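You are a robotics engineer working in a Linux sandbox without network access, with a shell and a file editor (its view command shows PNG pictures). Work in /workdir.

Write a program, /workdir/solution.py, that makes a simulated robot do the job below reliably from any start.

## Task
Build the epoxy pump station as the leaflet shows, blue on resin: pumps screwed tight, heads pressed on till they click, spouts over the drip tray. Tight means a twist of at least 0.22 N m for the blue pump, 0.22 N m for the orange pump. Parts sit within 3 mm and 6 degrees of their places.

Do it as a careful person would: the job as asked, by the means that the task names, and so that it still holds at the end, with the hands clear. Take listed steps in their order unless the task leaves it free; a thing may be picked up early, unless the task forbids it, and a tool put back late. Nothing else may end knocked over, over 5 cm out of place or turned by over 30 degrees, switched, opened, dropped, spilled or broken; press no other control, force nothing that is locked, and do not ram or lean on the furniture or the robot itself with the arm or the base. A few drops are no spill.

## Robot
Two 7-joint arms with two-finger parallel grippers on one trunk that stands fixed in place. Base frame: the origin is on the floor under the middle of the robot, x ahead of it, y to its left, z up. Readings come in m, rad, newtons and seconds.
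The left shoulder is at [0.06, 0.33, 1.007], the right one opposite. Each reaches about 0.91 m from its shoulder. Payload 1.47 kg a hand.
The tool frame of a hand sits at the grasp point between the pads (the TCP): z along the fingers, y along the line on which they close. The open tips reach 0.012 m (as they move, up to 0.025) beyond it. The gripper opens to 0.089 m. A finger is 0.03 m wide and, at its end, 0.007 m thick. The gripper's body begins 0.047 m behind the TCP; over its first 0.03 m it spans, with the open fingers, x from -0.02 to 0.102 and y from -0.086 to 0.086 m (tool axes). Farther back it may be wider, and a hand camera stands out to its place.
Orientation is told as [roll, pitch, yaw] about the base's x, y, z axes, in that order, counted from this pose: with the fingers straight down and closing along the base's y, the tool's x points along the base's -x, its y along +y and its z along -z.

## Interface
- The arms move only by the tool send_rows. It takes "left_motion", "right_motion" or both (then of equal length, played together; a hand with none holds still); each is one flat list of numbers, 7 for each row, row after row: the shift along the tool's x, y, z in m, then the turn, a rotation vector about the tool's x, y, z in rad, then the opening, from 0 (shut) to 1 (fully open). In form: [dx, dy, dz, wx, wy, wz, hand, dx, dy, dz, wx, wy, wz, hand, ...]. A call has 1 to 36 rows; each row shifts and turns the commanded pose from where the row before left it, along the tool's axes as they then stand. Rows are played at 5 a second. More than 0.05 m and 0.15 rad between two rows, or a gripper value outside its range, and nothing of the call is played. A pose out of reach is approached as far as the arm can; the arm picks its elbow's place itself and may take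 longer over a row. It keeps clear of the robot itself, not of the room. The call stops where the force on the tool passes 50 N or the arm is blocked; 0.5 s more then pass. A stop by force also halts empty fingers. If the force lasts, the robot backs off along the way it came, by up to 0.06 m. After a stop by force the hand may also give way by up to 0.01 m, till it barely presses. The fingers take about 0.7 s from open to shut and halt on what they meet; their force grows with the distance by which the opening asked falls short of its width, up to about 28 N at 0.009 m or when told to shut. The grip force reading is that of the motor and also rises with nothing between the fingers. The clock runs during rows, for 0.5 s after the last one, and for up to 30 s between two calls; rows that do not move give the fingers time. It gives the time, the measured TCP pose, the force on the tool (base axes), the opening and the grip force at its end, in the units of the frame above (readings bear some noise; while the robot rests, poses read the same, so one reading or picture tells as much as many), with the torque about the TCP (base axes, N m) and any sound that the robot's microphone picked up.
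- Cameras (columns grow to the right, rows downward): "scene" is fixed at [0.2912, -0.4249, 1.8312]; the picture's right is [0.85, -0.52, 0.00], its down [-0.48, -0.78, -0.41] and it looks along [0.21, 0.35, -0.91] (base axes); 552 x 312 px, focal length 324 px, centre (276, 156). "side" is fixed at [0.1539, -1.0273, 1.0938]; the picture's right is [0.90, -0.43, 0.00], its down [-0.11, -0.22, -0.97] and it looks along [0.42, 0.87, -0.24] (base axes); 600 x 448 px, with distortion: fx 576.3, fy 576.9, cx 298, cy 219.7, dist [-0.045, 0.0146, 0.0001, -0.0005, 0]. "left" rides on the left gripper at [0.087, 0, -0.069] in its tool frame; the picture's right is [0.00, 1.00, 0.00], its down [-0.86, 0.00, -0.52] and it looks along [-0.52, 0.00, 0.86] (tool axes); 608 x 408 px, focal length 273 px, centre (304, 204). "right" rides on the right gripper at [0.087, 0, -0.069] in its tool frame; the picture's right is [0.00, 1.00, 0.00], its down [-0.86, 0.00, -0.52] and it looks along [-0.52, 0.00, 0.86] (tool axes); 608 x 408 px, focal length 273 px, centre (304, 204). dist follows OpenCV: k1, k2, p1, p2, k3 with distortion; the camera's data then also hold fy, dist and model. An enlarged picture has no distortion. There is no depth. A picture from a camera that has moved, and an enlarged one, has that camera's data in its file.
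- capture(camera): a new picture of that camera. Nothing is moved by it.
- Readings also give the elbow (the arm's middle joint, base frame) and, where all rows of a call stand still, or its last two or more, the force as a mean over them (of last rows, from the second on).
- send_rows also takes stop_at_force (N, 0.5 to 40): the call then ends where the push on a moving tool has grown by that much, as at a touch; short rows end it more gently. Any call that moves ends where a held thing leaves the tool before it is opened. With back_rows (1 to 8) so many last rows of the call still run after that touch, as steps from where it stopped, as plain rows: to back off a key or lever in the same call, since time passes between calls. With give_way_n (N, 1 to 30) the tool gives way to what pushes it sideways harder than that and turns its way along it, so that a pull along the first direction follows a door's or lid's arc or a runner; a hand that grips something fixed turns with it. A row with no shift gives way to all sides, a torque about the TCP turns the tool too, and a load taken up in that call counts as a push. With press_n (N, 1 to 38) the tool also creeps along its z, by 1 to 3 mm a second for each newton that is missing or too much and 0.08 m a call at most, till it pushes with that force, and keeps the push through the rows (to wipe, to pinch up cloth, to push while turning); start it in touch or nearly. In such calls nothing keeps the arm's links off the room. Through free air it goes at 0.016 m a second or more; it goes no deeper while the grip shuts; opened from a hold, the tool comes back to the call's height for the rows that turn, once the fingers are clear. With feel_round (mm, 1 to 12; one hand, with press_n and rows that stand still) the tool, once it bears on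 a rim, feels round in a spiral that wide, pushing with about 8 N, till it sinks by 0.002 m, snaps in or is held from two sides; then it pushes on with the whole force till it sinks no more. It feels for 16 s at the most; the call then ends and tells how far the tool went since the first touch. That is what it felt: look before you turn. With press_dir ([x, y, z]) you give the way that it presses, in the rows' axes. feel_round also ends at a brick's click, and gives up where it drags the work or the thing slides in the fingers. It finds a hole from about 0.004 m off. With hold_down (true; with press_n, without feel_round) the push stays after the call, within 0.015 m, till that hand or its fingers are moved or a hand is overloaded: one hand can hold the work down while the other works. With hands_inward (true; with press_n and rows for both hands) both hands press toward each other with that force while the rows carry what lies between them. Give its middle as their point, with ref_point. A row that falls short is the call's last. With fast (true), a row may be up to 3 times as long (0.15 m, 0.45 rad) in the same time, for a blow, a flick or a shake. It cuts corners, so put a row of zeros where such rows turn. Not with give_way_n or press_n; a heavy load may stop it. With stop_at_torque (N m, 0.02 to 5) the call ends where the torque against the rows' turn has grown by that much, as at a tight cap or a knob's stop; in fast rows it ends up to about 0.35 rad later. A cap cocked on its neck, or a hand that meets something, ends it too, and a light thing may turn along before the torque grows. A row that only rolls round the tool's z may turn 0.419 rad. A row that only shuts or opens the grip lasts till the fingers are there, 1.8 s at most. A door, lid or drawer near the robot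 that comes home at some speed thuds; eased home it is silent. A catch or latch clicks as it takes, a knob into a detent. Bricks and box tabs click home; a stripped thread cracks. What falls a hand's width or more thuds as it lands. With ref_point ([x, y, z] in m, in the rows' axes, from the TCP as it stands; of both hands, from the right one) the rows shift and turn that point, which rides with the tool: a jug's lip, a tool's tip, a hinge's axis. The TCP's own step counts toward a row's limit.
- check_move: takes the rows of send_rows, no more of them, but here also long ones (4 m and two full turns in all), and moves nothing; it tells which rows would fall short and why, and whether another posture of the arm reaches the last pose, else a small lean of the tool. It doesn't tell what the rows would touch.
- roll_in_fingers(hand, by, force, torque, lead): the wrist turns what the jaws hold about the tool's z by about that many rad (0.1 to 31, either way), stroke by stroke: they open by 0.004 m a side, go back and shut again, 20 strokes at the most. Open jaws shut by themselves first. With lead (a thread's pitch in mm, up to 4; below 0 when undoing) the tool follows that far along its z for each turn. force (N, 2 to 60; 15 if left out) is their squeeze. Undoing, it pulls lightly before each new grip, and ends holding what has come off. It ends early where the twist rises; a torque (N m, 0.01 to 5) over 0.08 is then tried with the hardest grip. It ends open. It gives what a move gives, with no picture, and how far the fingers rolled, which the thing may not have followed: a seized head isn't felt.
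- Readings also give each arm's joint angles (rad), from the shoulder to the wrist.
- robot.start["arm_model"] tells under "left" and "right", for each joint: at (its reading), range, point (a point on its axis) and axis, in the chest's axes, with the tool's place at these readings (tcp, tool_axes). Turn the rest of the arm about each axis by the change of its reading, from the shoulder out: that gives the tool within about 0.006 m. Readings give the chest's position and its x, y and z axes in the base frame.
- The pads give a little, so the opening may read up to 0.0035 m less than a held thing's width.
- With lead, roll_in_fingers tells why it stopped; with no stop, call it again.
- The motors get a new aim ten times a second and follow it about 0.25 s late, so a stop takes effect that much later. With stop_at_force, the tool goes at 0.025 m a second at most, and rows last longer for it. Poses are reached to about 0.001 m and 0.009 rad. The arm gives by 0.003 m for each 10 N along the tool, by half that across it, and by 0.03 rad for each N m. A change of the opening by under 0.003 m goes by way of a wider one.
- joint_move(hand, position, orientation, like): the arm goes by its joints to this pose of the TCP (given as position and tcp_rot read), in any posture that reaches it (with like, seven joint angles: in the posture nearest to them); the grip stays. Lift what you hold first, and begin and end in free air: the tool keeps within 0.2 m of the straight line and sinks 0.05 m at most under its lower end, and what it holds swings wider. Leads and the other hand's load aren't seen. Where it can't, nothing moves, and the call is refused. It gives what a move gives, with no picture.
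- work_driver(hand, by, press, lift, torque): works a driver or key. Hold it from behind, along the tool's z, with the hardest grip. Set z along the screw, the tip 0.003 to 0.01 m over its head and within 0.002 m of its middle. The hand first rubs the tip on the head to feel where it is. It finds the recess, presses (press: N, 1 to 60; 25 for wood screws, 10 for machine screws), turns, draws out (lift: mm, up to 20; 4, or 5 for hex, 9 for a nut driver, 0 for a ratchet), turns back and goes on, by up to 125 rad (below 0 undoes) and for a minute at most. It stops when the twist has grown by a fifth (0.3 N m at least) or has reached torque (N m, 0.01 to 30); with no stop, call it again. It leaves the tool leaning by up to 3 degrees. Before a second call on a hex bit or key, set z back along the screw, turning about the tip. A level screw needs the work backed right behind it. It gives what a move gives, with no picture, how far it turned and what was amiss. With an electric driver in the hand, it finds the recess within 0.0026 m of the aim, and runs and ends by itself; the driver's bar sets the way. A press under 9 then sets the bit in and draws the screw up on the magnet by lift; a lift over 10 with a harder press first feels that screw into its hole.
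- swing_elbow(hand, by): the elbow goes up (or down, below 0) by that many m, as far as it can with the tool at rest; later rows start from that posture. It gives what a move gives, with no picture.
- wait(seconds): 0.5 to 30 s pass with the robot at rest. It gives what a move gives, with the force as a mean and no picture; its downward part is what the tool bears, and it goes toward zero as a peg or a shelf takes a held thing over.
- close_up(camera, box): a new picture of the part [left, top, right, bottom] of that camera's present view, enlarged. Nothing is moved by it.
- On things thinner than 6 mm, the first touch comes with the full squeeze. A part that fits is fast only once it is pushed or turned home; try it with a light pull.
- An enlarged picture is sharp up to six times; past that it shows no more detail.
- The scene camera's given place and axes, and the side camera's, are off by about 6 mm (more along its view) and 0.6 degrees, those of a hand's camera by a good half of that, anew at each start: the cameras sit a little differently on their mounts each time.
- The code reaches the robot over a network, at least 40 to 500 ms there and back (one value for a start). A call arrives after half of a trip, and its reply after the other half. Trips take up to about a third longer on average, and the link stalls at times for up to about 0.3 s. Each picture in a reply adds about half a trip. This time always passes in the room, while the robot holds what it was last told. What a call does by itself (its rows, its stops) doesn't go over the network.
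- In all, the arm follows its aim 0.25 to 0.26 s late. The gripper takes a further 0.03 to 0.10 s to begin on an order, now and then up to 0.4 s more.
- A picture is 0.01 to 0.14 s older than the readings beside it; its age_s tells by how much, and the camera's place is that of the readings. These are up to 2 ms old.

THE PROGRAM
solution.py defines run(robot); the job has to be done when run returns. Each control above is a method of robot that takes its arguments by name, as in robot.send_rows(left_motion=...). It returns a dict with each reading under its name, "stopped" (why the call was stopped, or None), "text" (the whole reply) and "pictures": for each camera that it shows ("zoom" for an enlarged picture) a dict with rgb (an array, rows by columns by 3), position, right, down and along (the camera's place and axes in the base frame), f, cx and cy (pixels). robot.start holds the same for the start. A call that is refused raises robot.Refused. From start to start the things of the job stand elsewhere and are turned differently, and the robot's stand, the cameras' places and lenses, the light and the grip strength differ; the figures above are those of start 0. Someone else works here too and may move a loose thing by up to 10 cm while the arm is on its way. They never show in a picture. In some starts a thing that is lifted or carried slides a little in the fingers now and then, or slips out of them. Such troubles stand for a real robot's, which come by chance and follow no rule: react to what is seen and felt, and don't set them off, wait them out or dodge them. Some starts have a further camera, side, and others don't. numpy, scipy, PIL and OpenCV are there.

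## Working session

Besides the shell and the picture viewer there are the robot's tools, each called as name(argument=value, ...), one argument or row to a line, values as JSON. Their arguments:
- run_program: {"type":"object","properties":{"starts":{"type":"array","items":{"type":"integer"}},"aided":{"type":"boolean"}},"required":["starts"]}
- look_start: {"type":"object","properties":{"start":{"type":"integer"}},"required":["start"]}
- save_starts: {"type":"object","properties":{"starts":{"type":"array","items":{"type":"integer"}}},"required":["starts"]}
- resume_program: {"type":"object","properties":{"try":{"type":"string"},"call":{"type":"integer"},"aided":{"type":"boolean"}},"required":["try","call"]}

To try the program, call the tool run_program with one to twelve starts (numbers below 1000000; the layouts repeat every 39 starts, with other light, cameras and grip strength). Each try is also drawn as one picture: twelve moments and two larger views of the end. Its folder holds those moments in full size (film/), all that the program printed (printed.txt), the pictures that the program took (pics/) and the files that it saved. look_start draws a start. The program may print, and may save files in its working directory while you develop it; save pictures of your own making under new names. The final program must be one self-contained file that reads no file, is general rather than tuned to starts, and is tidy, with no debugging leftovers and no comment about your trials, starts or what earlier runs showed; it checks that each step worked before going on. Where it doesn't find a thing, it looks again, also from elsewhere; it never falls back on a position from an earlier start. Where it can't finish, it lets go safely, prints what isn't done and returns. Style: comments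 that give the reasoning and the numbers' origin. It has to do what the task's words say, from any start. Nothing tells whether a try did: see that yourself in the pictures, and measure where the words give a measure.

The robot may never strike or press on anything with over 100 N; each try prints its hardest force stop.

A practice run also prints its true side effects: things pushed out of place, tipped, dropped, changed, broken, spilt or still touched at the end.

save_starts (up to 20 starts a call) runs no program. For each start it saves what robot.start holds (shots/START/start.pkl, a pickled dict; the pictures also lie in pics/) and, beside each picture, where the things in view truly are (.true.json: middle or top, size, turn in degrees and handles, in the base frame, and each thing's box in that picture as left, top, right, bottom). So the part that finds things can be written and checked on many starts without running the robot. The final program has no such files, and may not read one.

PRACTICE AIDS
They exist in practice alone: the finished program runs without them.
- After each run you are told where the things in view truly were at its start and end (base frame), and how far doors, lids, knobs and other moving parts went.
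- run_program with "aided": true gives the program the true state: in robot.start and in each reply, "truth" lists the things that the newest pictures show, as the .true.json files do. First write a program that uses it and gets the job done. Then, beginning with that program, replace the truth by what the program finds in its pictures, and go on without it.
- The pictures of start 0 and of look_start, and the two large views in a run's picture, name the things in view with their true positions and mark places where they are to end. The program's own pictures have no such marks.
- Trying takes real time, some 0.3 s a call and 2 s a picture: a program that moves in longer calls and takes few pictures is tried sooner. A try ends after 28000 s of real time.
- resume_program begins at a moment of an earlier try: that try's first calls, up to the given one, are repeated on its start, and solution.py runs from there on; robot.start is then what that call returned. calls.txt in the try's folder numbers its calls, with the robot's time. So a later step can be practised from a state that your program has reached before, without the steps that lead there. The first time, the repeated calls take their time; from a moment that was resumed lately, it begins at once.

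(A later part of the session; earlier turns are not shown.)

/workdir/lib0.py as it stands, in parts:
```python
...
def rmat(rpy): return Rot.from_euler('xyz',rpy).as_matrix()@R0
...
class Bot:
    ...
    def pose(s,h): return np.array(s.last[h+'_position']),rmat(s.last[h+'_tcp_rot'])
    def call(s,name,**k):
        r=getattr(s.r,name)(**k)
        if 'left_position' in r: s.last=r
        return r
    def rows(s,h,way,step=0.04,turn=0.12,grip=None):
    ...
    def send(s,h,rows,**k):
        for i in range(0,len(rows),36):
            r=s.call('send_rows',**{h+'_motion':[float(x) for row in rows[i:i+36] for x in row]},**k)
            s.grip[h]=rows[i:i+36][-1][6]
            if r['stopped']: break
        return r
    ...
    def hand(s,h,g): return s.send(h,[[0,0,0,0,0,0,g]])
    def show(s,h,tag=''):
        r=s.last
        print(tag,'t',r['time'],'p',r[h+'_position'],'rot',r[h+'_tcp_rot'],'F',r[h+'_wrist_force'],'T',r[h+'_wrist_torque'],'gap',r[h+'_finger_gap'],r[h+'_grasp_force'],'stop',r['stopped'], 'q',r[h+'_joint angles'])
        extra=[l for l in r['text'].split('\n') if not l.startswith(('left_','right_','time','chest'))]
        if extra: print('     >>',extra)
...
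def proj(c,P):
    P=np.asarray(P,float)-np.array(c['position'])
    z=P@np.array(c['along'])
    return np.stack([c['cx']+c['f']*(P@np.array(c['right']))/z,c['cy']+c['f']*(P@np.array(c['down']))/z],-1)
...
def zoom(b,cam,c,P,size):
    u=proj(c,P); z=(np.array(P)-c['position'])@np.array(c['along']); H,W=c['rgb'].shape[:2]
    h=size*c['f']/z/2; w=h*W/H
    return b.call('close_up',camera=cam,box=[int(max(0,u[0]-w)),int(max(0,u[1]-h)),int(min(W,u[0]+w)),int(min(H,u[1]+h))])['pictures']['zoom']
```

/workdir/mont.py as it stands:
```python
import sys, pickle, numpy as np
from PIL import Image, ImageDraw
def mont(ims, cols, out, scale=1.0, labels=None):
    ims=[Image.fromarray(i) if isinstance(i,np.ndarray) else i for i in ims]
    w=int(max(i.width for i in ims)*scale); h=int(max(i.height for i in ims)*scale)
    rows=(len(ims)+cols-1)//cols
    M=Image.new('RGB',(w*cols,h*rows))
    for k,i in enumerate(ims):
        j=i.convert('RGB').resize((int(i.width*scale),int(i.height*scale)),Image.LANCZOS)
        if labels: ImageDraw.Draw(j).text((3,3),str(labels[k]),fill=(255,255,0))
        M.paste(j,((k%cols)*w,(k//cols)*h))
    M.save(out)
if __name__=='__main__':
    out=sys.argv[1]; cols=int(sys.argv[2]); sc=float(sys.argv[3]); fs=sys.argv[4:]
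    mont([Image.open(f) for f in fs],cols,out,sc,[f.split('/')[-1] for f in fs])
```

View /workdir/tmp/a.png

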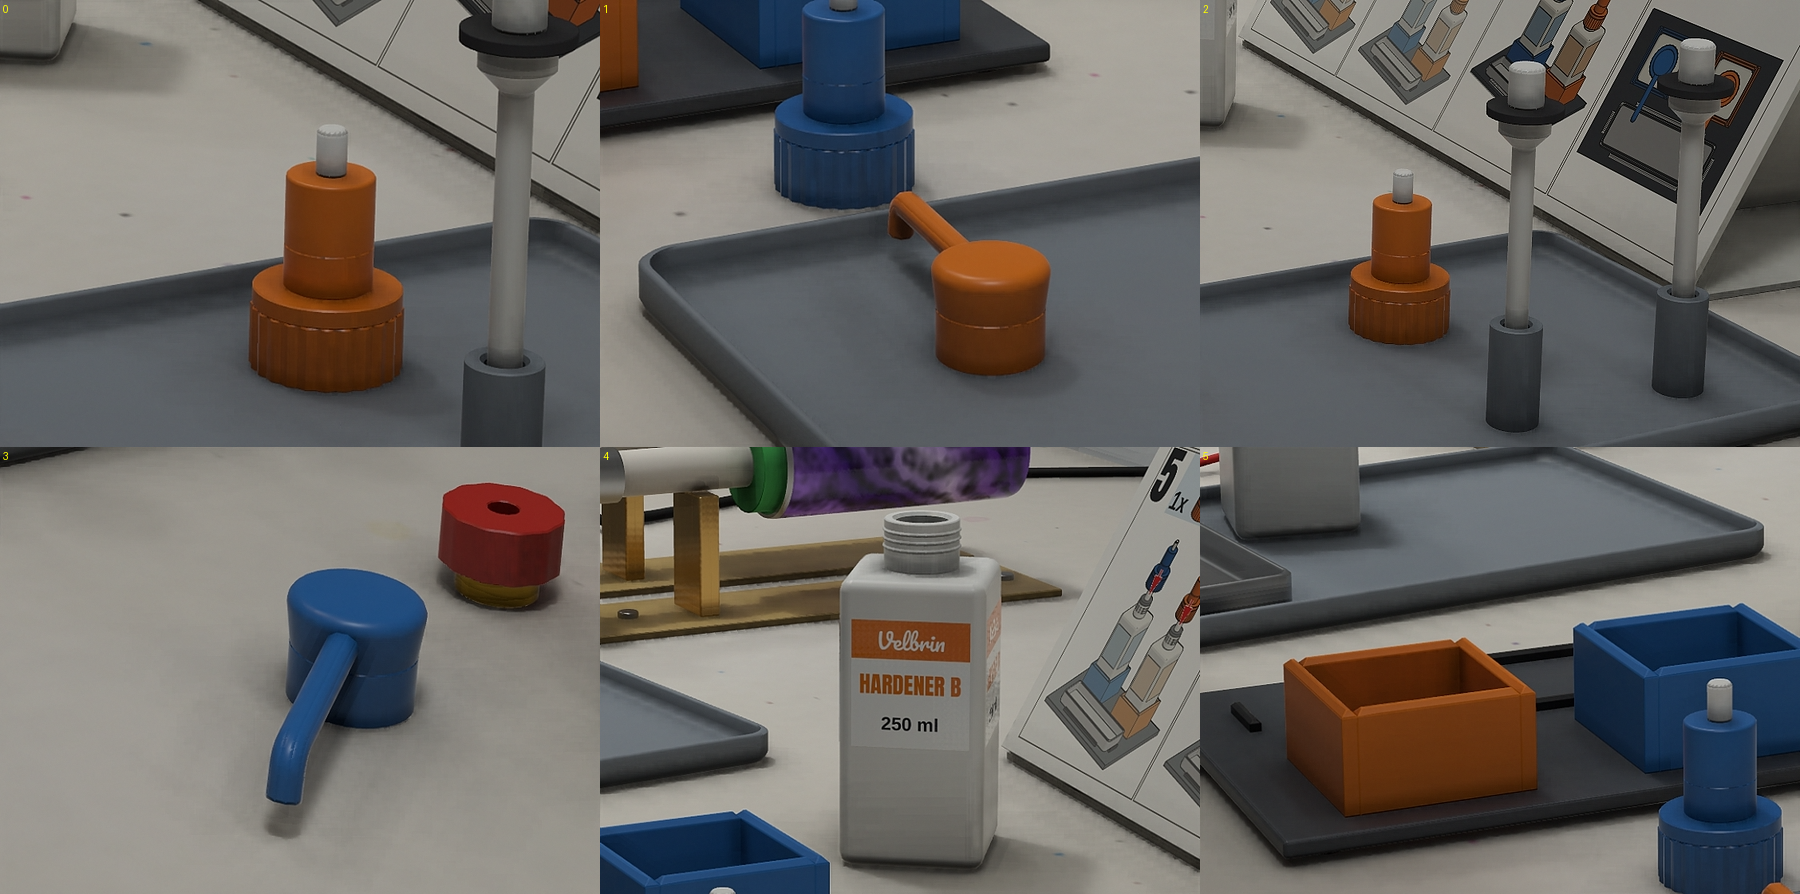

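View /workdir/tmp/b.png

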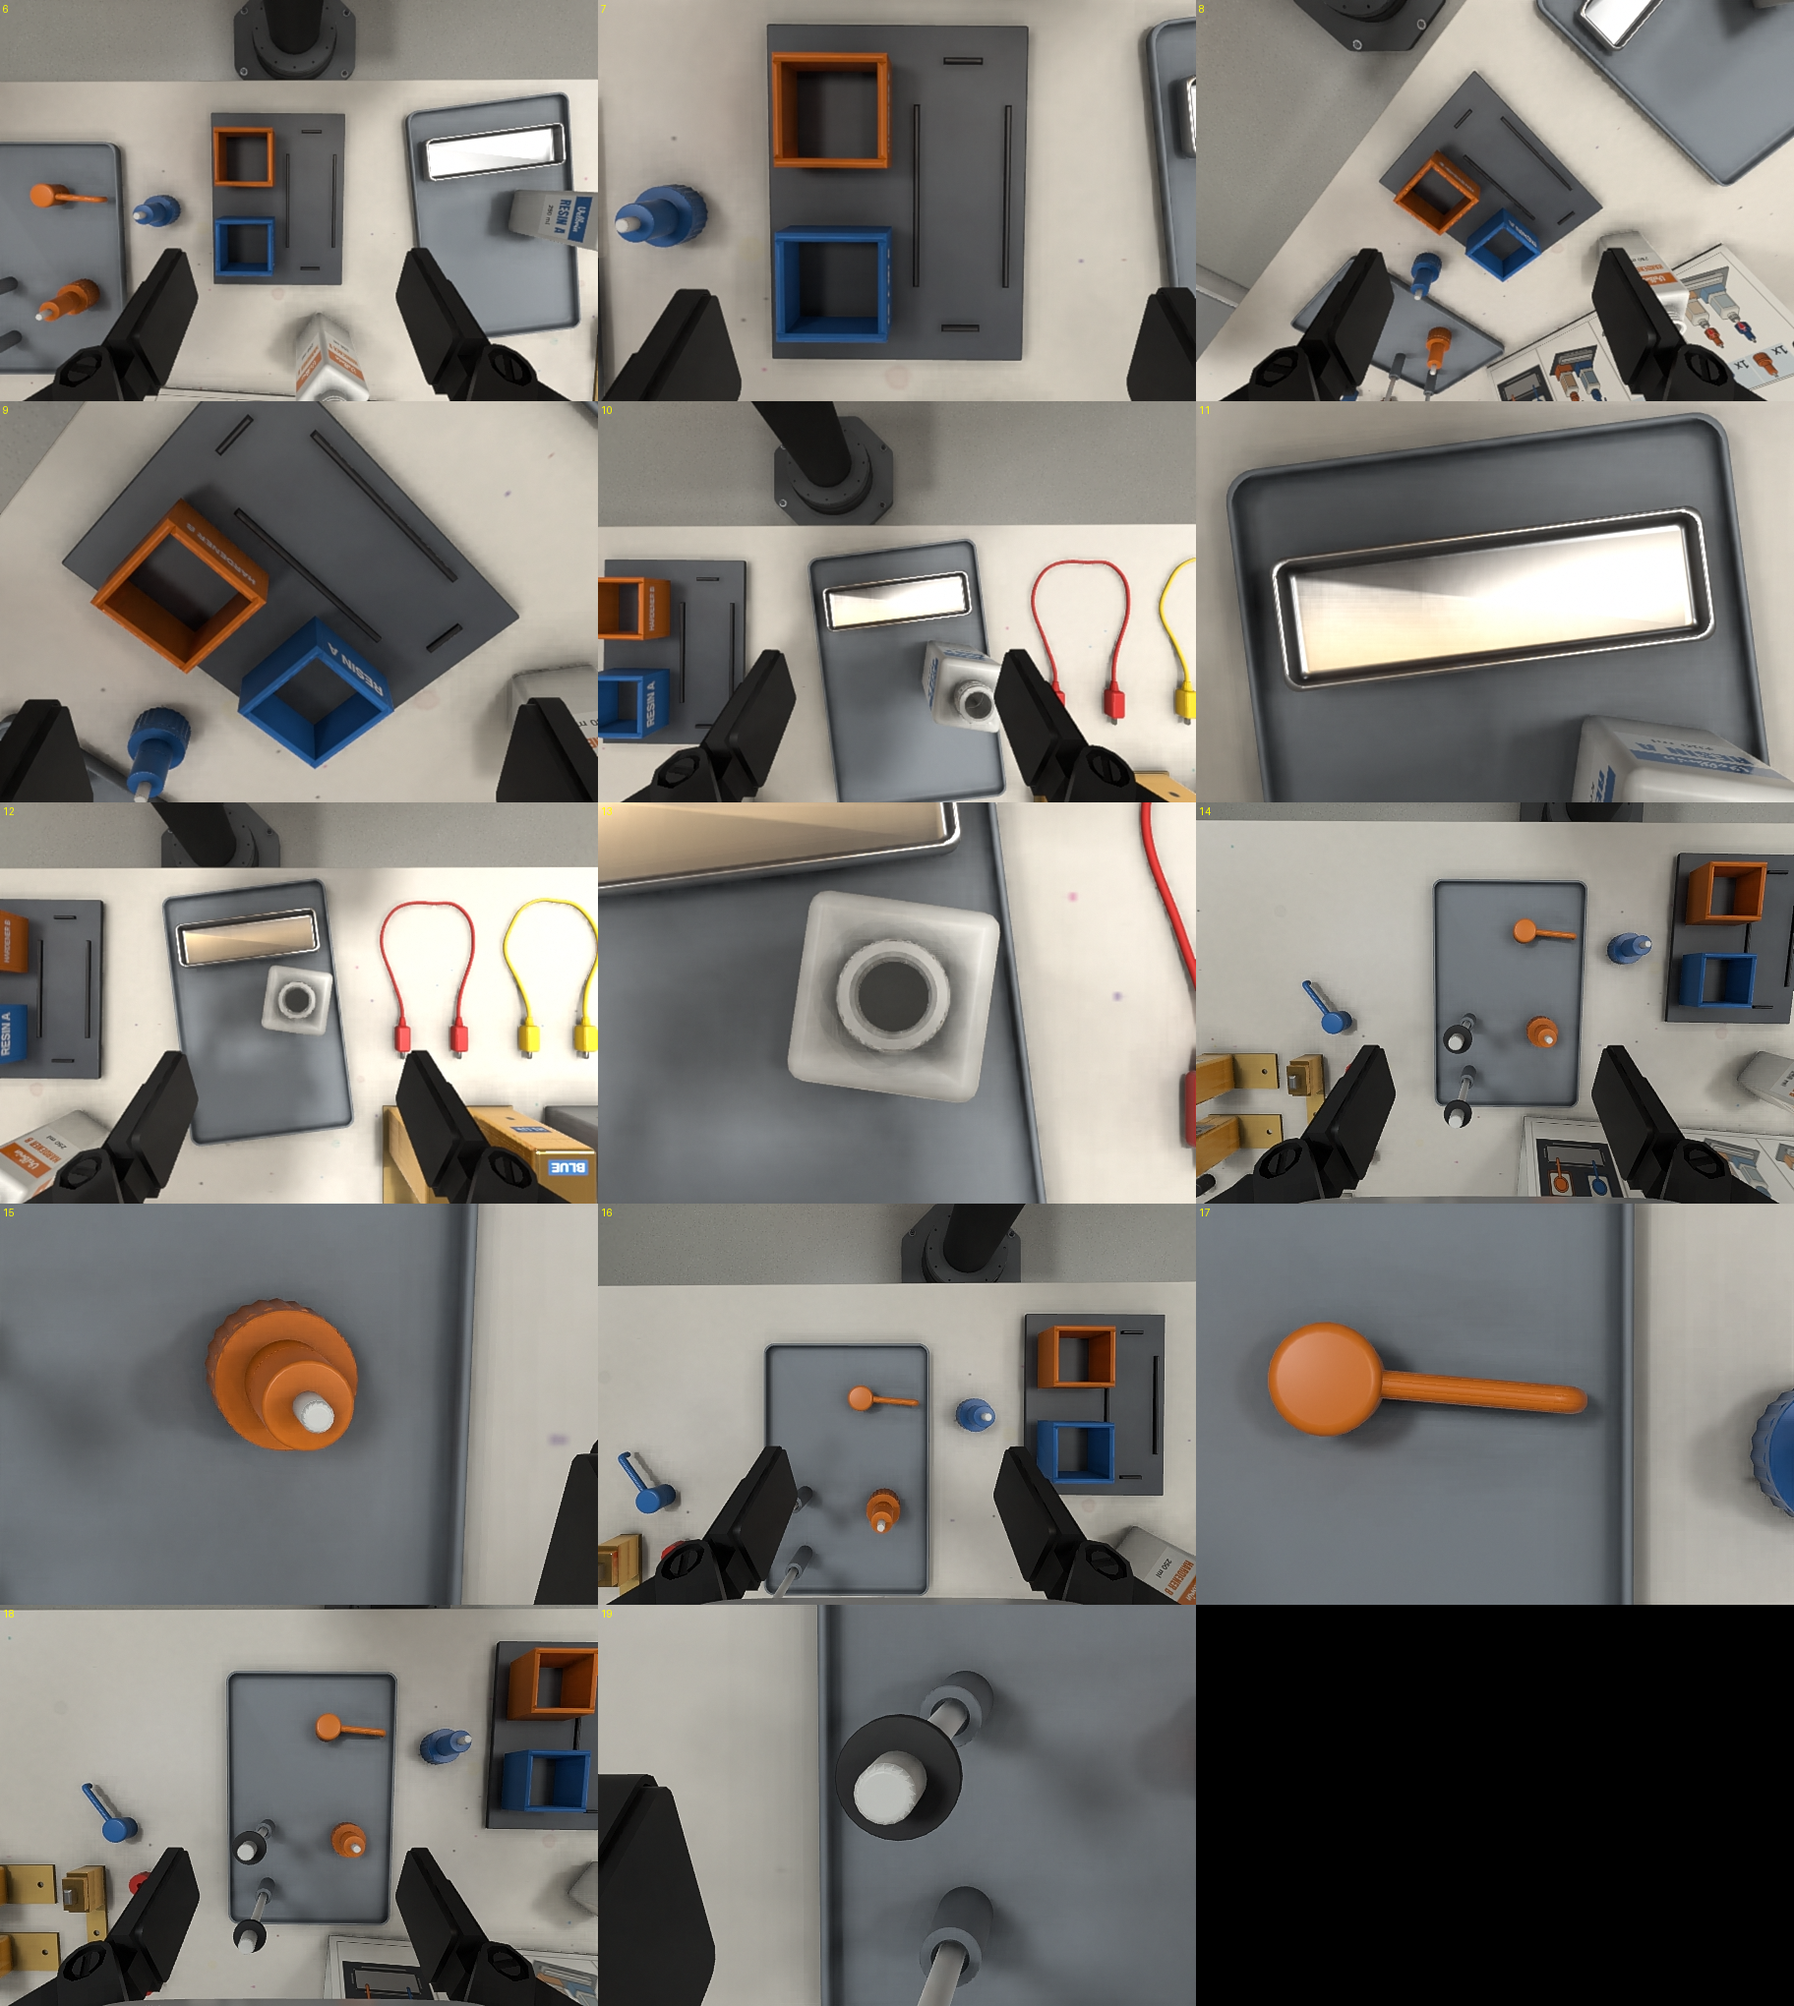

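```bash
cd /workdir; cat > dev.py <<'E'
import numpy as np, cv2, pickle
from lib0 import proj
from mont import mont
def rect(c,O,U,V,ur,vr,res=0.0002,grid=0.01):
    u=np.arange(ur[0],ur[1],res); v=np.arange(vr[1],vr[0],-res)
    P=np.array(O)+u[None,:,None]*np.array(U,float)+v[:,None,None]*np.array(V,float)
    m=proj(c,P).astype(np.float32)-0.5
    im=cv2.remap(np.ascontiguousarray(c['rgb']),m[...,0],m[...,1],cv2.INTER_CUBIC)
    if grid:
        o=im.copy()
        for g in np.arange(np.ceil(ur[0]/grid),ur[1]/grid):
            x=int(round((g*grid-ur[0])/res)); cv2.line(o,(x,0),(x,len(v)),(0,255,0),1); cv2.putText(im,f'{g*grid*1000:.0f}',(x+1,10),0,0.33,(255,255,0))
        for g in np.arange(np.ceil(vr[0]/grid),vr[1]/grid):
            y=int(round((vr[1]-g*grid)/res)); cv2.line(o,(0,y),(len(u),y),(0,255,0),1); cv2.putText(im,f'{g*grid*1000:.0f}',(0,y-1),0,0.33,(255,255,0))
        im=cv2.addWeighted(im,0.75,o,0.25,0)
    return im
E
python3 - <<'E'
from dev import *
o=pickle.load(open('runs/004_start0/geo.pkl','rb'))
ims=[]
for k,P,h in [(0,[0.646,-0.257,0.744],.075),(1,[0.525,-0.256,0.744],.075),(2,[0.634,-0.35,0.744],.14),(4,[0.708,0.043,0.74],.14)]:
    c=o[k]; d=np.array(P)-c['position']; d[2]=0; d/=np.linalg.norm(d); U=[d[1],-d[0],0]
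    ims.append(rect(c,P,U,[0,0,1],(-.04,.04),(-.02,.14),0.0002))
cv2.imwrite('tmp/a.png',np.hstack(ims)[...,::-1])
a=np.radians(179); U=[np.cos(a),np.sin(a),0];V=[-np.sin(a),np.cos(a),0]
ims=[rect(o[7],[0.531,-0.013,z],U,V,(-.115,.115),(-.09,.09),0.00028) for z in(0.783,0.749)]
cv2.imwrite('tmp/b.png',np.hstack(ims)[...,::-1])
print({k:v for k,v in o[7].items() if k!='rgb'})
E
```

```text
{'position': array([0.5047, 0.0113, 1.0731]), 'right': array([ 0.0015,  1.    , -0.0019]), 'down': array([ 0.9972, -0.0013,  0.0744]), 'along': array([ 0.0744, -0.002 , -0.9972]), 'f': 533.1, 'cx': 346.0, 'cy': 199.1, 'age_s': 0.028}
```

View /workdir/tmp/a.png

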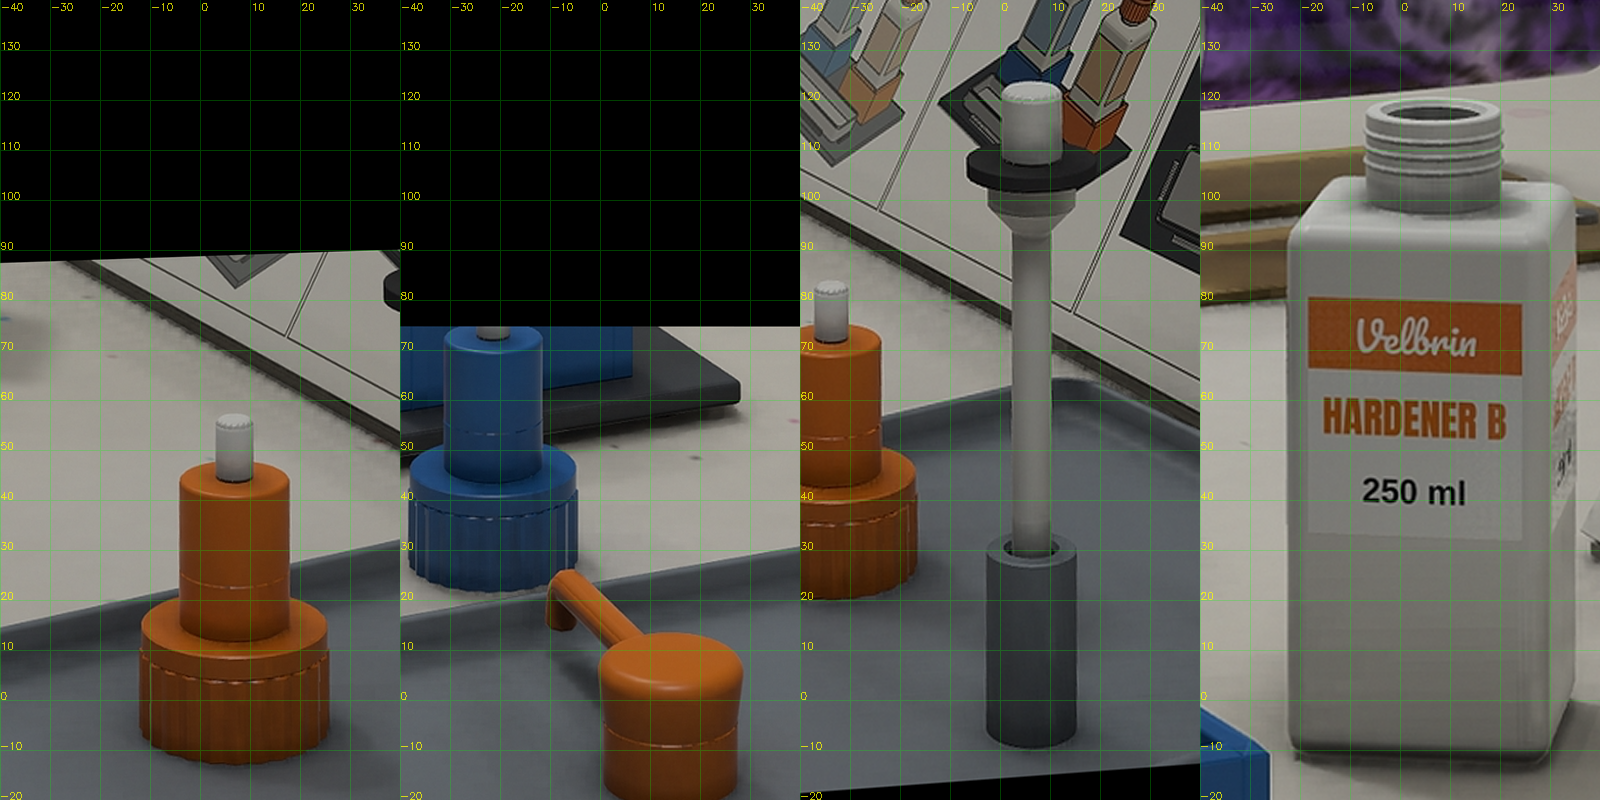

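View /workdir/tmp/b.png

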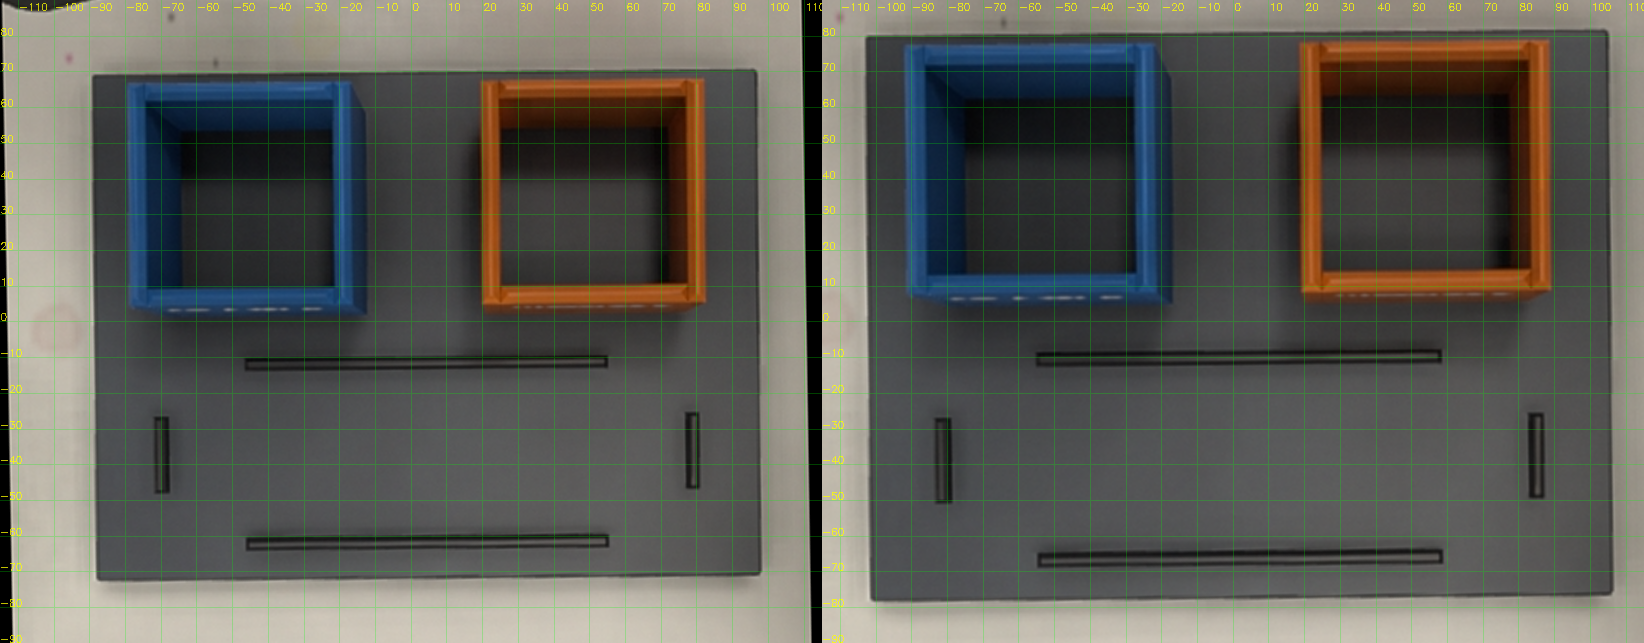

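```bash
cd /workdir; cat >> lib0.py <<'E'
SH={'left':np.array([.06,.33,1.007]),'right':np.array([.06,-.33,1.007])}
def wrap(a): return (a+np.pi)%(2*np.pi)-np.pi
def radial(h,p): return np.arctan2(p[1]-SH[h][1],p[0]-SH[h][0])
def ori(phi,lean=0.,roll=0.): return rmat([roll,lean,phi-np.pi])
def tipreach(g): 
    y=0.0355-(0.089-g)/2
    return 0.012+np.sqrt(.055**2-y*y)-.042
def mv(b,h,p,phi,lean=0.,step=0.04,grip=None,**k):
    p0,R0_=b.pose(h); r0,l0,y0=b.last[h+'_tcp_rot']; p=np.array(p,float)
    f0=radial(h,p0)+wrap(y0+np.pi-radial(h,p0)); f1=radial(h,p)+wrap(phi-radial(h,p))
    n=max(1,int(np.ceil(max(np.linalg.norm(p-p0)/step,(abs(f1-f0)+abs(lean-l0))/0.13))))
    way=[(p0+(p-p0)*t,ori(f0+(f1-f0)*t,l0+(lean-l0)*t,r0*(1-t))) for t in np.arange(1,n+1)/n]
    r=b.send(h,b.rows(h,way,0.05,0.15,grip=grip),**k); b.show(h,'mv'); return r
def tr(b,names):
    r=b.call('capture',camera='side')
    for t in r['truth']:
        if any(n in t['name'] for n in names): print('   TRUE',t)
    return r['pictures']['side']
E
cat > exp.py <<'E'
def run(robot):
    b=Bot(robot); out=[]
    D=np.radians; G=lambda g:g/0.089
    # gripper shape
    for g,phi in [(0.089,D(64)),(0.06,D(64)),(0.03,D(64)),(0.06,D(154))]:
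        mv(b,'right',[0.42,-0.5,0.95],phi,grip=G(g)); c=b.call('capture',camera='side')['pictures']['side']
        out.append((zoom(b,'side',c,[0.42,-0.5,1.05],0.30),b.pose('right'),g))
    pickle.dump(out,open('grip.pkl','wb'))
    mv(b,'right',[0.25,-0.7,1.1],0,grip=1)
    a=D(179); U=np.array([np.cos(a),np.sin(a),0]);V=np.array([-np.sin(a),np.cos(a),0]); S=np.array([.531,-.013,0])
    Z=np.array([0,0,1.])
    h='left'
    # tray
    P=np.array([.474,.241,0]); z=0.744+0.006+tipreach(.05)
    mv(b,h,P+Z*.95,D(-83),grip=G(.066)); mv(b,h,P+Z*(z+.03),D(-83)); mv(b,h,P+Z*z,D(-83),stop_at_force=5); b.hand(h,0); b.show(h)
    mv(b,h,P+Z*.93,D(-83)); b.call('capture',camera=h)
    T=S-.04*V
    mv(b,h,T+Z*.93,D(-1));b.call('capture',camera=h); mv(b,h,T+Z*(z+.02),D(-1)); b.call('capture',camera=h); mv(b,h,T+Z*(z-.005),D(-1),step=.002,stop_at_force=4)
    b.hand(h,G(.06)); mv(b,h,T+Z*.98,D(-1)); tr(b,['drip','stand'])
    # bottles by the neck
    for P,z0,yaw,u in [([.547,.298,0],.744,82,-.05),([.708,.043,0],.74,55,.05)]:
        P=np.array(P); z=z0+.108+tipreach(.028); phi=D(yaw-90); lean=0 if u<0 else 0.3
        off=-np.array([np.cos(phi),np.sin(phi),0])*np.sin(lean)*.015+Z*.003*(lean>0)
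        mv(b,h,P+off+Z*.96,phi,lean,grip=G(.05)); b.call('capture',camera=h); mv(b,h,P+off+Z*z,phi,lean,stop_at_force=5); b.hand(h,0); b.show(h)
        mv(b,h,P+off+Z*(z+.06),phi,lean);b.call('wait',seconds=.5);b.show(h); b.call('capture',camera=h)
        T=S+u*U+.035*V; off=-np.array([1,0,0])*np.sin(lean)*.015+Z*.003*(lean>0)
        if u>0: mv(b,h,np.array([.6,.07,z+.06]),D(-1),lean); mv(b,h,np.array([.48,.07,z+.06]),D(-1),lean)
        mv(b,h,T+off+Z*(z+.06),D(-1),lean); b.call('capture',camera=h);tr(b,['bottle'])
        mv(b,h,T+off+Z*(z-.003),D(-1),lean,step=.003,stop_at_force=8)
        b.hand(h,G(.05)); mv(b,h,T+Z*.98,D(-1)); tr(b,['bottle','stand'])
    mv(b,h,[.35,.4,1.05],0)
    h='right'
    for P,u in [([.634,-.35,0],-.05),([.704,-.351,0],.05)]:
        P=np.array(P); z=.744+.1145+tipreach(.012); phi=D(30)
        mv(b,h,P+Z*.95,phi,grip=G(.035)); b.call('capture',camera=h); mv(b,h,P+Z*z,phi,stop_at_force=5); b.hand(h,0); b.show(h)
        mv(b,h,P+Z*(z+.045),phi);b.call('capture',camera=h)
        T=S+u*U+.035*V
        mv(b,h,(T+P)/2+Z*(z+.14),phi); mv(b,h,T+Z*(z+.14),phi); b.call('capture',camera=h)
        mv(b,h,T+Z*(z+.005),phi,step=.005,stop_at_force=4)
        b.hand(h,G(.035)); mv(b,h,T+Z*.98,phi); tr(b,['tube','stand'])
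E
cat lib0.py exp.py > solution.py
```

```text
(no output)
```

run_program(
  starts=[0],
  aided=true,
)

```text
start 0: the program ran to its end; ended at 173 s after 87 calls; force stops 0; side effects: none; picture: runs/005_start0/film.png
truly, at the start (base frame, m): pump stand middle [0.531, -0.013, 0.761], turned 179.0 degrees; steel drip tray middle [0.474, 0.241, 0.752], turned -83.0 degrees; resin dispenser bottle middle [0.547, 0.298, 0.805], turned 82.0 degrees; dip tube middle [0.634, -0.35, 0.807], turned -90.0 degrees; hardener dispenser bottle middle [0.708, 0.043, 0.801], turned 55.0 degrees; dip tube middle [0.704, -0.351, 0.807], turned -90.0 degrees; blue pump middle [0.542, -0.154, 0.771], turned -57.0 degrees; blue pump head middle [0.615, -0.534, 0.752], turned -54.0 degrees; orange pump middle [0.646, -0.257, 0.775], turned 73.0 degrees; orange pump head middle [0.525, -0.256, 0.756], turned 175.0 degrees; bottle tray middle [0.558, 0.252, 0.746], turned -83.0 degrees; red lead middle [0.486, 0.453, 0.743]; red plug middle [0.59, 0.42, 0.747], turned -90.0 degrees
truly, at the end (base frame, m): pump stand middle [0.531, -0.013, 0.761], turned 179.0 degrees; steel drip tray middle [0.531, 0.026, 0.757], turned -1.0 degrees; resin dispenser bottle middle [0.456, 0.355, 0.776], turned -83.0 degrees; dip tube middle [0.579, -0.05, 0.812], turned -89.0 degrees; hardener dispenser bottle middle [0.481, -0.047, 0.81], turned 89.0 degrees; dip tube middle [0.481, -0.046, 0.825], turned -90.0 degrees; blue pump middle [0.542, -0.154, 0.771], turned -57.0 degrees; blue pump head middle [0.615, -0.534, 0.752], turned -54.0 degrees; orange pump middle [0.646, -0.257, 0.775], turned 73.0 degrees; orange pump head middle [0.525, -0.256, 0.756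], turned 175.0 degrees; red lead middle [0.486, 0.454, 0.743]; pump tray middle [0.604, -0.3, 0.76], turned -90.0 degrees; bottle tray middle [0.558, 0.252, 0.746], turned -83.0 degrees; red plug middle [0.59, 0.42, 0.747], turned -90.0 degrees; yellow lead middle [0.486, 0.601, 0.743]; red plug middle [0.59, 0.486, 0.747], turned -90.0 degrees
 -0.02] gap 0.0347 0.1 stop None q [-0.113, 0.681, 0.117, 1.325, -0.084, 1.143, -0.506]
     >> ["right joints allow a turn about the tool's z of: [3.84, -2.793]"]
 t 157.2 p [0.7032, -0.3511, 0.8834] rot [0.002, -0.002, -2.623] F [0.3, -1.2, 0.7] T [0.03, -0.01, 0.03] gap 0.012 27.8 stop None q [-0.113, 0.679, 0.117, 1.325, -0.084, 1.143, -0.506]
     >> ["right joints allow a turn about the tool's z of: [3.84, -2.793]"]
mv t 158.5 p [0.7039, -0.3509, 0.9278] rot [0.0, -0.005, -2.615] F [0.9, -0.5, -1.7] T [-0.02, 0.02, 0.02] gap 0.012 27.8 stop None q [-0.112, 0.656, 0.122, 1.234, -0.08, 1.26, -0.518]
     >> ["right joints allow a turn about the tool's z of: [3.84, -2.793]"]
mv t 161.0 p [0.5929, -0.2005, 1.0222] rot [0.002, -0.002, -2.616] F [0.0, -0.5, -0.3] T [0.02, -0.03, 0.03] gap 0.012 27.5 stop None q [0.059, 0.248, 0.209, 1.576, -0.056, 1.325, -0.25]
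     >> ["right joints allow a turn about the tool's z of: [3.316, -2.793]"]
mv t 162.9 p [0.4804, -0.0474, 1.0252] rot [0.0, 0.007, -2.618] F [-0.1, 0.1, 0.4] T [0.02, 0.02, -0.03] gap 0.012 27.5 stop None q [0.257, 0.096, 0.353, 1.768, -0.035, 1.278, 0.094]
     >> ["right joints allow a turn about the tool's z of: [2.967, -3.142]"]
mv t 169.7 p [0.481, -0.0461, 0.9015] rot [-0.002, 0.007, -2.617] F [-0.6, -0.3, 0.7] T [0.0, -0.01, 0.0] gap 0.012 28.5 stop stopped in row 27 (right hand): the force on the tool changed by as much as was asked; the commanded pose now lies on the row's line, as far along as the tool got q [0.267, 0.201, 0.344, 2.004, -0.082, 0.942, 0.127]
     >> ["right joints allow a turn about the tool's z of: [2.967, -3.84]", "stopped in row 27 (right hand): the force on the tool changed by as much as was asked; the commanded pose now lies on the row's line, as far along as the tool got"]
mv t 172.4 p [0.4804, -0.047, 0.9804] rot [0.0, -0.001, -2.618] F [0.2, -0.3, 0.4] T [0.02, 0.01, -0.02] gap 0.0348 0.0 stop None q [0.262, 0.122, 0.349, 1.862, -0.045, 1.166, 0.103]
     >> ["right joints allow a turn about the tool's z of: [2.967, -3.142]"]
   TRUE {'name': 'pump stand', 'centre': [0.531, -0.013, 0.761], 'size': [0.21, 0.16, 0.043], 'yaw': 179.0, 'tilt': 0, 'foot_top_z': [0.74, 0.783]}
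   TRUE {'name': 'dip tube', 'centre': [0.579, -0.05, 0.812], 'size': [0.026, 0.026, 0.127], 'yaw': -89.0, 'tilt': 0, 'foot_top_z': [0.749, 0.876]}
   TRUE {'name': 'dip tube', 'centre': [0.481, -0.046, 0.825], 'size': [0.026, 0.026, 0.127], 'yaw': -90.0, 'tilt': 0, 'foot_top_z': [0.762, 0.889]}
```

```bash
cd /workdir; grep -v 'joints allow a turn about the tool.s z of: \[[-0-9., ]*\]"\]$' runs/005_start0/printed.txt | sed -e 's/ q \[.*//' | cut -c1-260 | sed -n 6,50p
```

```text
mv t 26.9 p [0.4738, 0.2409, 0.9487] rot [-0.002, 0.002, 1.696] F [0.5, 0.0, 0.3] T [-0.04, -0.04, 0.03] gap 0.066 0.0 stop None
mv t 28.5 p [0.4735, 0.2407, 0.8026] rot [0.002, -0.002, 1.693] F [0.6, -0.1, 0.2] T [0.04, 0.03, -0.03] gap 0.066 0.0 stop None
mv t 30.6 p [0.4742, 0.2416, 0.7733] rot [0.002, -0.002, 1.693] F [-0.8, 0.8, 1.3] T [0.01, 0.01, -0.01] gap 0.066 0.0 stop None
 t 32.5 p [0.4741, 0.2416, 0.7732] rot [0.002, -0.002, 1.693] F [0.1, 0.9, 0.8] T [-0.02, 0.0, 0.01] gap 0.0501 28.3 stop None
mv t 34.3 p [0.4744, 0.2404, 0.931] rot [0.002, -0.002, 1.693] F [-0.7, 0.9, -0.6] T [0.01, 0.0, -0.02] gap 0.0501 27.6 stop None
mv t 38.0 p [0.5312, 0.028, 0.9302] rot [0.0, 0.005, 3.115] F [-0.5, 0.0, -1.1] T [-0.01, 0.0, -0.02] gap 0.0501 27.6 stop None
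mv t 40.2 p [0.5329, 0.0271, 0.7918] rot [0.007, -0.002, 3.133] F [0.1, -0.1, -0.1] T [0.0, -0.02, 0.0] gap 0.0501 27.6 stop None
mv t 43.5 p [0.5307, 0.0261, 0.778] rot [-0.002, -0.002, 3.124] F [0.1, 0.2, 0.1] T [-0.02, 0.08, 0.0] gap 0.0501 27.9 stop stopped in row 10 (left hand): the force on the tool changed by as much as was asked; the commanded pose now lies on the row's line, as 
     >> ["left joints allow a turn about the tool's z of: [4.189, -3.142]", "stopped in row 10 (left hand): the force on the tool changed by as much as was asked; the commanded pose now lies on the row's line, as far along as the tool got"]
mv t 46.9 p [0.5321, 0.0274, 0.9793] rot [-0.002, 0.0, 3.124] F [-0.3, -0.6, -0.5] T [0.03, -0.01, -0.01] gap 0.0597 0.0 stop None
   TRUE {'name': 'pump stand', 'centre': [0.531, -0.013, 0.761], 'size': [0.21, 0.16, 0.043], 'yaw': 179.0, 'tilt': 0, 'foot_top_z': [0.74, 0.783]}
   TRUE {'name': 'steel drip tray', 'centre': [0.531, 0.026, 0.757], 'size': [0.16, 0.05, 0.016], 'yaw': -1.0, 'tilt': 0, 'foot_top_z': [0.749, 0.765]}
mv t 49.6 p [0.5458, 0.2989, 0.9595] rot [0.002, 0.0, 3.0] F [-0.4, 0.0, -0.7] T [0.01, -0.01, 0.01] gap 0.05 0.0 stop None
mv t 54.2 p [0.5473, 0.2971, 0.8766] rot [0.0, 0.0, 3.0] F [0.8, -0.5, -0.5] T [-0.01, -0.02, 0.01] gap 0.05 0.1 stop None
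 t 55.7 p [0.5472, 0.2971, 0.8766] rot [0.0, 0.0, 3.002] F [0.8, 0.9, 0.4] T [0.02, 0.0, 0.01] gap 0.0267 28.2 stop None
mv t 56.9 p [0.5467, 0.2979, 0.9384] rot [0.0, 0.0, 3.002] F [-0.3, 0.3, -0.2] T [0.02, 0.0, 0.01] gap 0.0 18.5 stop None
 t 58.2 p [0.5467, 0.2979, 0.938] rot [0.0, 0.0, 3.002] F [0.1, -0.4, 0.3] T [0.02, 0.01, 0.01] gap 0.0 20.4 stop None
mv t 59.8 p [0.5472, 0.2951, 0.9382] rot [0.002, 0.0, 2.998] F [0.6, -2.0, -0.3] T [0.17, -0.05, 0.0] gap 0.0 20.6 stop stopped in row 1 (left hand): the held thing left the tool; the commanded pose is now the measured one
     >> ["left joints allow a turn about the tool's z of: [2.967, -3.142]", 'stopped in row 1 (left hand): the held thing left the tool; the commanded pose is now the measured one']
   TRUE {'name': 'resin dispenser bottle', 'centre': [0.456, 0.355, 0.776], 'size': [0.052, 0.052, 0.123], 'yaw': -83.0, 'tilt': 97, 'foot_top_z': [0.742, 0.811]}
   TRUE {'name': 'hardener dispenser bottle', 'centre': [0.708, 0.043, 0.801], 'size': [0.052, 0.052, 0.123], 'yaw': 55.0, 'tilt': 0, 'foot_top_z': [0.74, 0.863]}
   TRUE {'name': 'bottle tray', 'centre': [0.558, 0.252, 0.746], 'size': [0.19, 0.29, 0.013], 'yaw': -83.0, 'tilt': 0, 'foot_top_z': [0.74, 0.753]}
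mv t 88.0 p [0.5815, -0.0475, 0.876] rot [0.0, 0.0, 3.124] F [0.1, -0.8, 0.9] T [0.0, -0.01, -0.02] gap 0.0 20.8 stop None
mv t 91.6 p [0.5807, -0.0495, 0.9808] rot [0.0, 0.0, 3.124] F [-0.2, -0.1, 0.4] T [-0.02, -0.01, 0.01] gap 0.05 0.0 stop None
   TRUE {'name': 'pump stand', 'centre': [0.531, -0.013, 0.761], 'size': [0.21, 0.16, 0.043], 'yaw': 179.0, 'tilt': 0, 'foot_top_z': [0.74, 0.783]}
   TRUE {'name': 'resin dispenser bottle', 'centre': [0.456, 0.355, 0.776], 'size': [0.052, 0.052, 0.123], 'yaw': -83.0, 'tilt': 97, 'foot_top_z': [0.742, 0.811]}
   TRUE {'name': 'hardener dispenser bottle', 'centre': [0.708, 0.043, 0.801], 'size': [0.052, 0.052, 0.123], 'yaw': 55.0, 'tilt': 0, 'foot_top_z': [0.74, 0.863]}
   TRUE {'name': 'bottle tray', 'centre': [0.558, 0.252, 0.746], 'size': [0.19, 0.29, 0.013], 'yaw': -83.0, 'tilt': 0, 'foot_top_z': [0.74, 0.753]}
mv t 94.3 p [0.7036, 0.0456, 0.9621] rot [-0.004, 0.3, 2.529] F [0.1, -0.1, 0.2] T [0.03, -0.01, 0.03] gap 0.05 0.1 stop None
mv t 100.0 p [0.7037, 0.0471, 0.8768] rot [0.005, 0.302, 2.534] F [-0.3, -0.8, -0.4] T [-0.01, 0.0, -0.03] gap 0.05 0.0 stop None
 t 101.4 p [0.7037, 0.0471, 0.8767] rot [0.005, 0.302, 2.534] F [0.1, -0.3, -0.9] T [0.01, 0.0, 0.0] gap 0.0268 28.2 stop None
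mv t 102.7 p [0.7045, 0.0442, 0.9351] rot [-0.004, 0.296, 2.534] F [-0.7, 0.7, -1.3] T [-0.01, 0.0, -0.01] gap 0.0268 27.8 stop None
 t 104.0 p [0.7047, 0.044, 0.9356] rot [-0.002, 0.298, 2.533] F [0.7, 0.4, 0.1] T [0.02, -0.01, -0.03] gap 0.0268 28.6 stop None
mv t 106.5 p [0.6, 0.0701, 0.9339] rot [-0.002, 0.303, 3.119] F [0.1, 0.2, -0.4] T [0.01, -0.02, 0.02] gap 0.0268 27.6 stop None
mv t 108.1 p [0.4806, 0.0694, 0.9342] rot [0.003, 0.297, 3.126] F [-0.4, 0.5, 0.1] T [-0.01, 0.01, 0.03] gap 0.0268 27.4 stop None
mv t 109.6 p [0.476, -0.0471, 0.9342] rot [-0.002, 0.304, 3.128] F [-0.4, 0.0, -1.1] T [-0.01, -0.01, 0.02] gap 0.0268 28.4 stop None
   TRUE {'name': 'resin dispenser bottle', 'centre': [0.456, 0.355, 0.776], 'size': [0.052, 0.052, 0.123], 'yaw': -83.0, 'tilt': 97, 'foot_top_z': [0.742, 0.811]}
   TRUE {'name': 'hardener dispenser bottle', 'centre': [0.482, -0.047, 0.86], 'size': [0.052, 0.052, 0.123], 'yaw': 89.0, 'tilt': 0, 'foot_top_z': [0.798, 0.921]}
   TRUE {'name': 'bottle tray', 'centre': [0.558, 0.252, 0.746], 'size': [0.19, 0.29, 0.013], 'yaw': -83.0, 'tilt': 0, 'foot_top_z': [0.74, 0.753]}
mv t 115.5 p [0.4753, -0.0476, 0.8855] rot [0.003, 0.3, 3.123] F [0.2, 0.8, 0.9] T [0.01, 0.03, -0.01] gap 0.0268 27.8 stop stopped in row 20 (left hand): the force on the tool changed by as much as was asked; the commanded pose now lies on the row's line, as 
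     >> ["left joints allow a turn about the tool's z of: [4.189, -2.094]", "stopped in row 20 (left hand): the force on the tool changed by as much as was asked; the commanded pose now lies on the row's line, as far along as the tool got"]
mv t 118.5 p [0.4804, -0.0471, 0.9798] rot [0.002, 0.002, 3.121] F [-0.6, 0.0, -0.5] T [0.0, 0.0, -0.01] gap 0.0501 0.1 stop None
   TRUE {'name': 'pump stand', 'centre': [0.531, -0.013, 0.761], 'size': [0.21, 0.16, 0.043], 'yaw': 179.0, 'tilt': 0, 'foot_top_z': [0.74, 0.783]}
   TRUE {'name': 'resin dispenser bottle', 'centre': [0.456, 0.355, 0.776], 'size': [0.052, 0.052, 0.123], 'yaw': -83.0, 'tilt': 97, 'foot_top_z': [0.742, 0.811]}
   TRUE {'name': 'hardener dispenser bottle', 'centre': [0.481, -0.048, 0.81], 'size': [0.052, 0.052, 0.123], 'yaw': 88.0, 'tilt': 0, 'foot_top_z': [0.749, 0.872]}
```

View /workdir/runs/005_start0/film.png

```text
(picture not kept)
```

```bash
cd /workdir; ls runs/005_start0/pics/*.png runs/005_start0/film | tr '\n' ' '; sed -n 26,42p runs/005_start0/calls.txt; python3 - <<'E'
from dev import *
import glob
from PIL import Image
fs=sorted(glob.glob('runs/005_start0/pics/*_left.png'))[1:10]
mont([Image.open(f) for f in fs],3,'tmp/a.png',.9,[f[-12:] for f in fs])
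o=pickle.load(open('runs/005_start0/grip.pkl','rb'))
ims=[]
for c,(p,R),g in o:
    U=R[:,1] if len(ims)<3 else R[:,0]
    ims.append(rect(c,p,U,-R[:,2],(-.11,.13),(-.04,.26),0.0006,0.02))
cv2.imwrite('tmp/b.png',np.hstack(ims)[...,::-1])
E
```

```text
runs/005_start0/pics/000_left.png runs/005_start0/pics/000_right.png runs/005_start0/pics/000_scene.png runs/005_start0/pics/000_side.png runs/005_start0/pics/003_side.png runs/005_start0/pics/004_zoom.png runs/005_start0/pics/006_side.png runs/005_start0/pics/007_zoom.png runs/005_start0/pics/009_side.png runs/005_start0/pics/011_zoom.png runs/005_start0/pics/013_side.png runs/005_start0/pics/014_zoom.png runs/005_start0/pics/024_left.png runs/005_start0/pics/026_left.png runs/005_start0/pics/029_left.png runs/005_start0/pics/034_side.png runs/005_start0/pics/036_left.png runs/005_start0/pics/042_left.png runs/005_start0/pics/045_left.png runs/005_start0/pics/046_side.png runs/005_start0/pics/057_side.png runs/005_start0/pics/059_left.png runs/005_start0/pics/065_left.png runs/005_start0/pics/070_left.png runs/005_start0/pics/071_side.png runs/005_start0/pics/076_side.png runs/005_start0/pics/080_right.png runs/005_start0/pics/085_right.png runs/005_start0/pics/088_right.png runs/005_start0/pics/093_side.png runs/005_start0/pics/095_right.png runs/005_start0/pics/100_right.png runs/005_start0/pics/103_right.png runs/005_start0/pics/108_side.png  runs/005_start0/film: 00_0s.png 01_13s.png 02_29s.png 03_40s.png 04_54s.png 05_69s.png 06_85s.png 07_100s.png 08_116s.png 09_132s.png 10_156s.png 11_173s.png 26 46.9 s send_rows
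27 47.2 s capture
28 49.6 s send_rows
29 49.9 s capture
30 54.2 s send_rows
31 55.7 s send_rows
32 56.9 s send_rows
33 58.2 s wait
34 58.6 s capture
35 59.8 s send_rows
36 60.2 s capture
37 60.7 s capture
38 69.0 s send_rows
39 77.0 s send_rows
40 85.2 s send_rows
41 88.0 s send_rows
42 89.5 s send_rows
```

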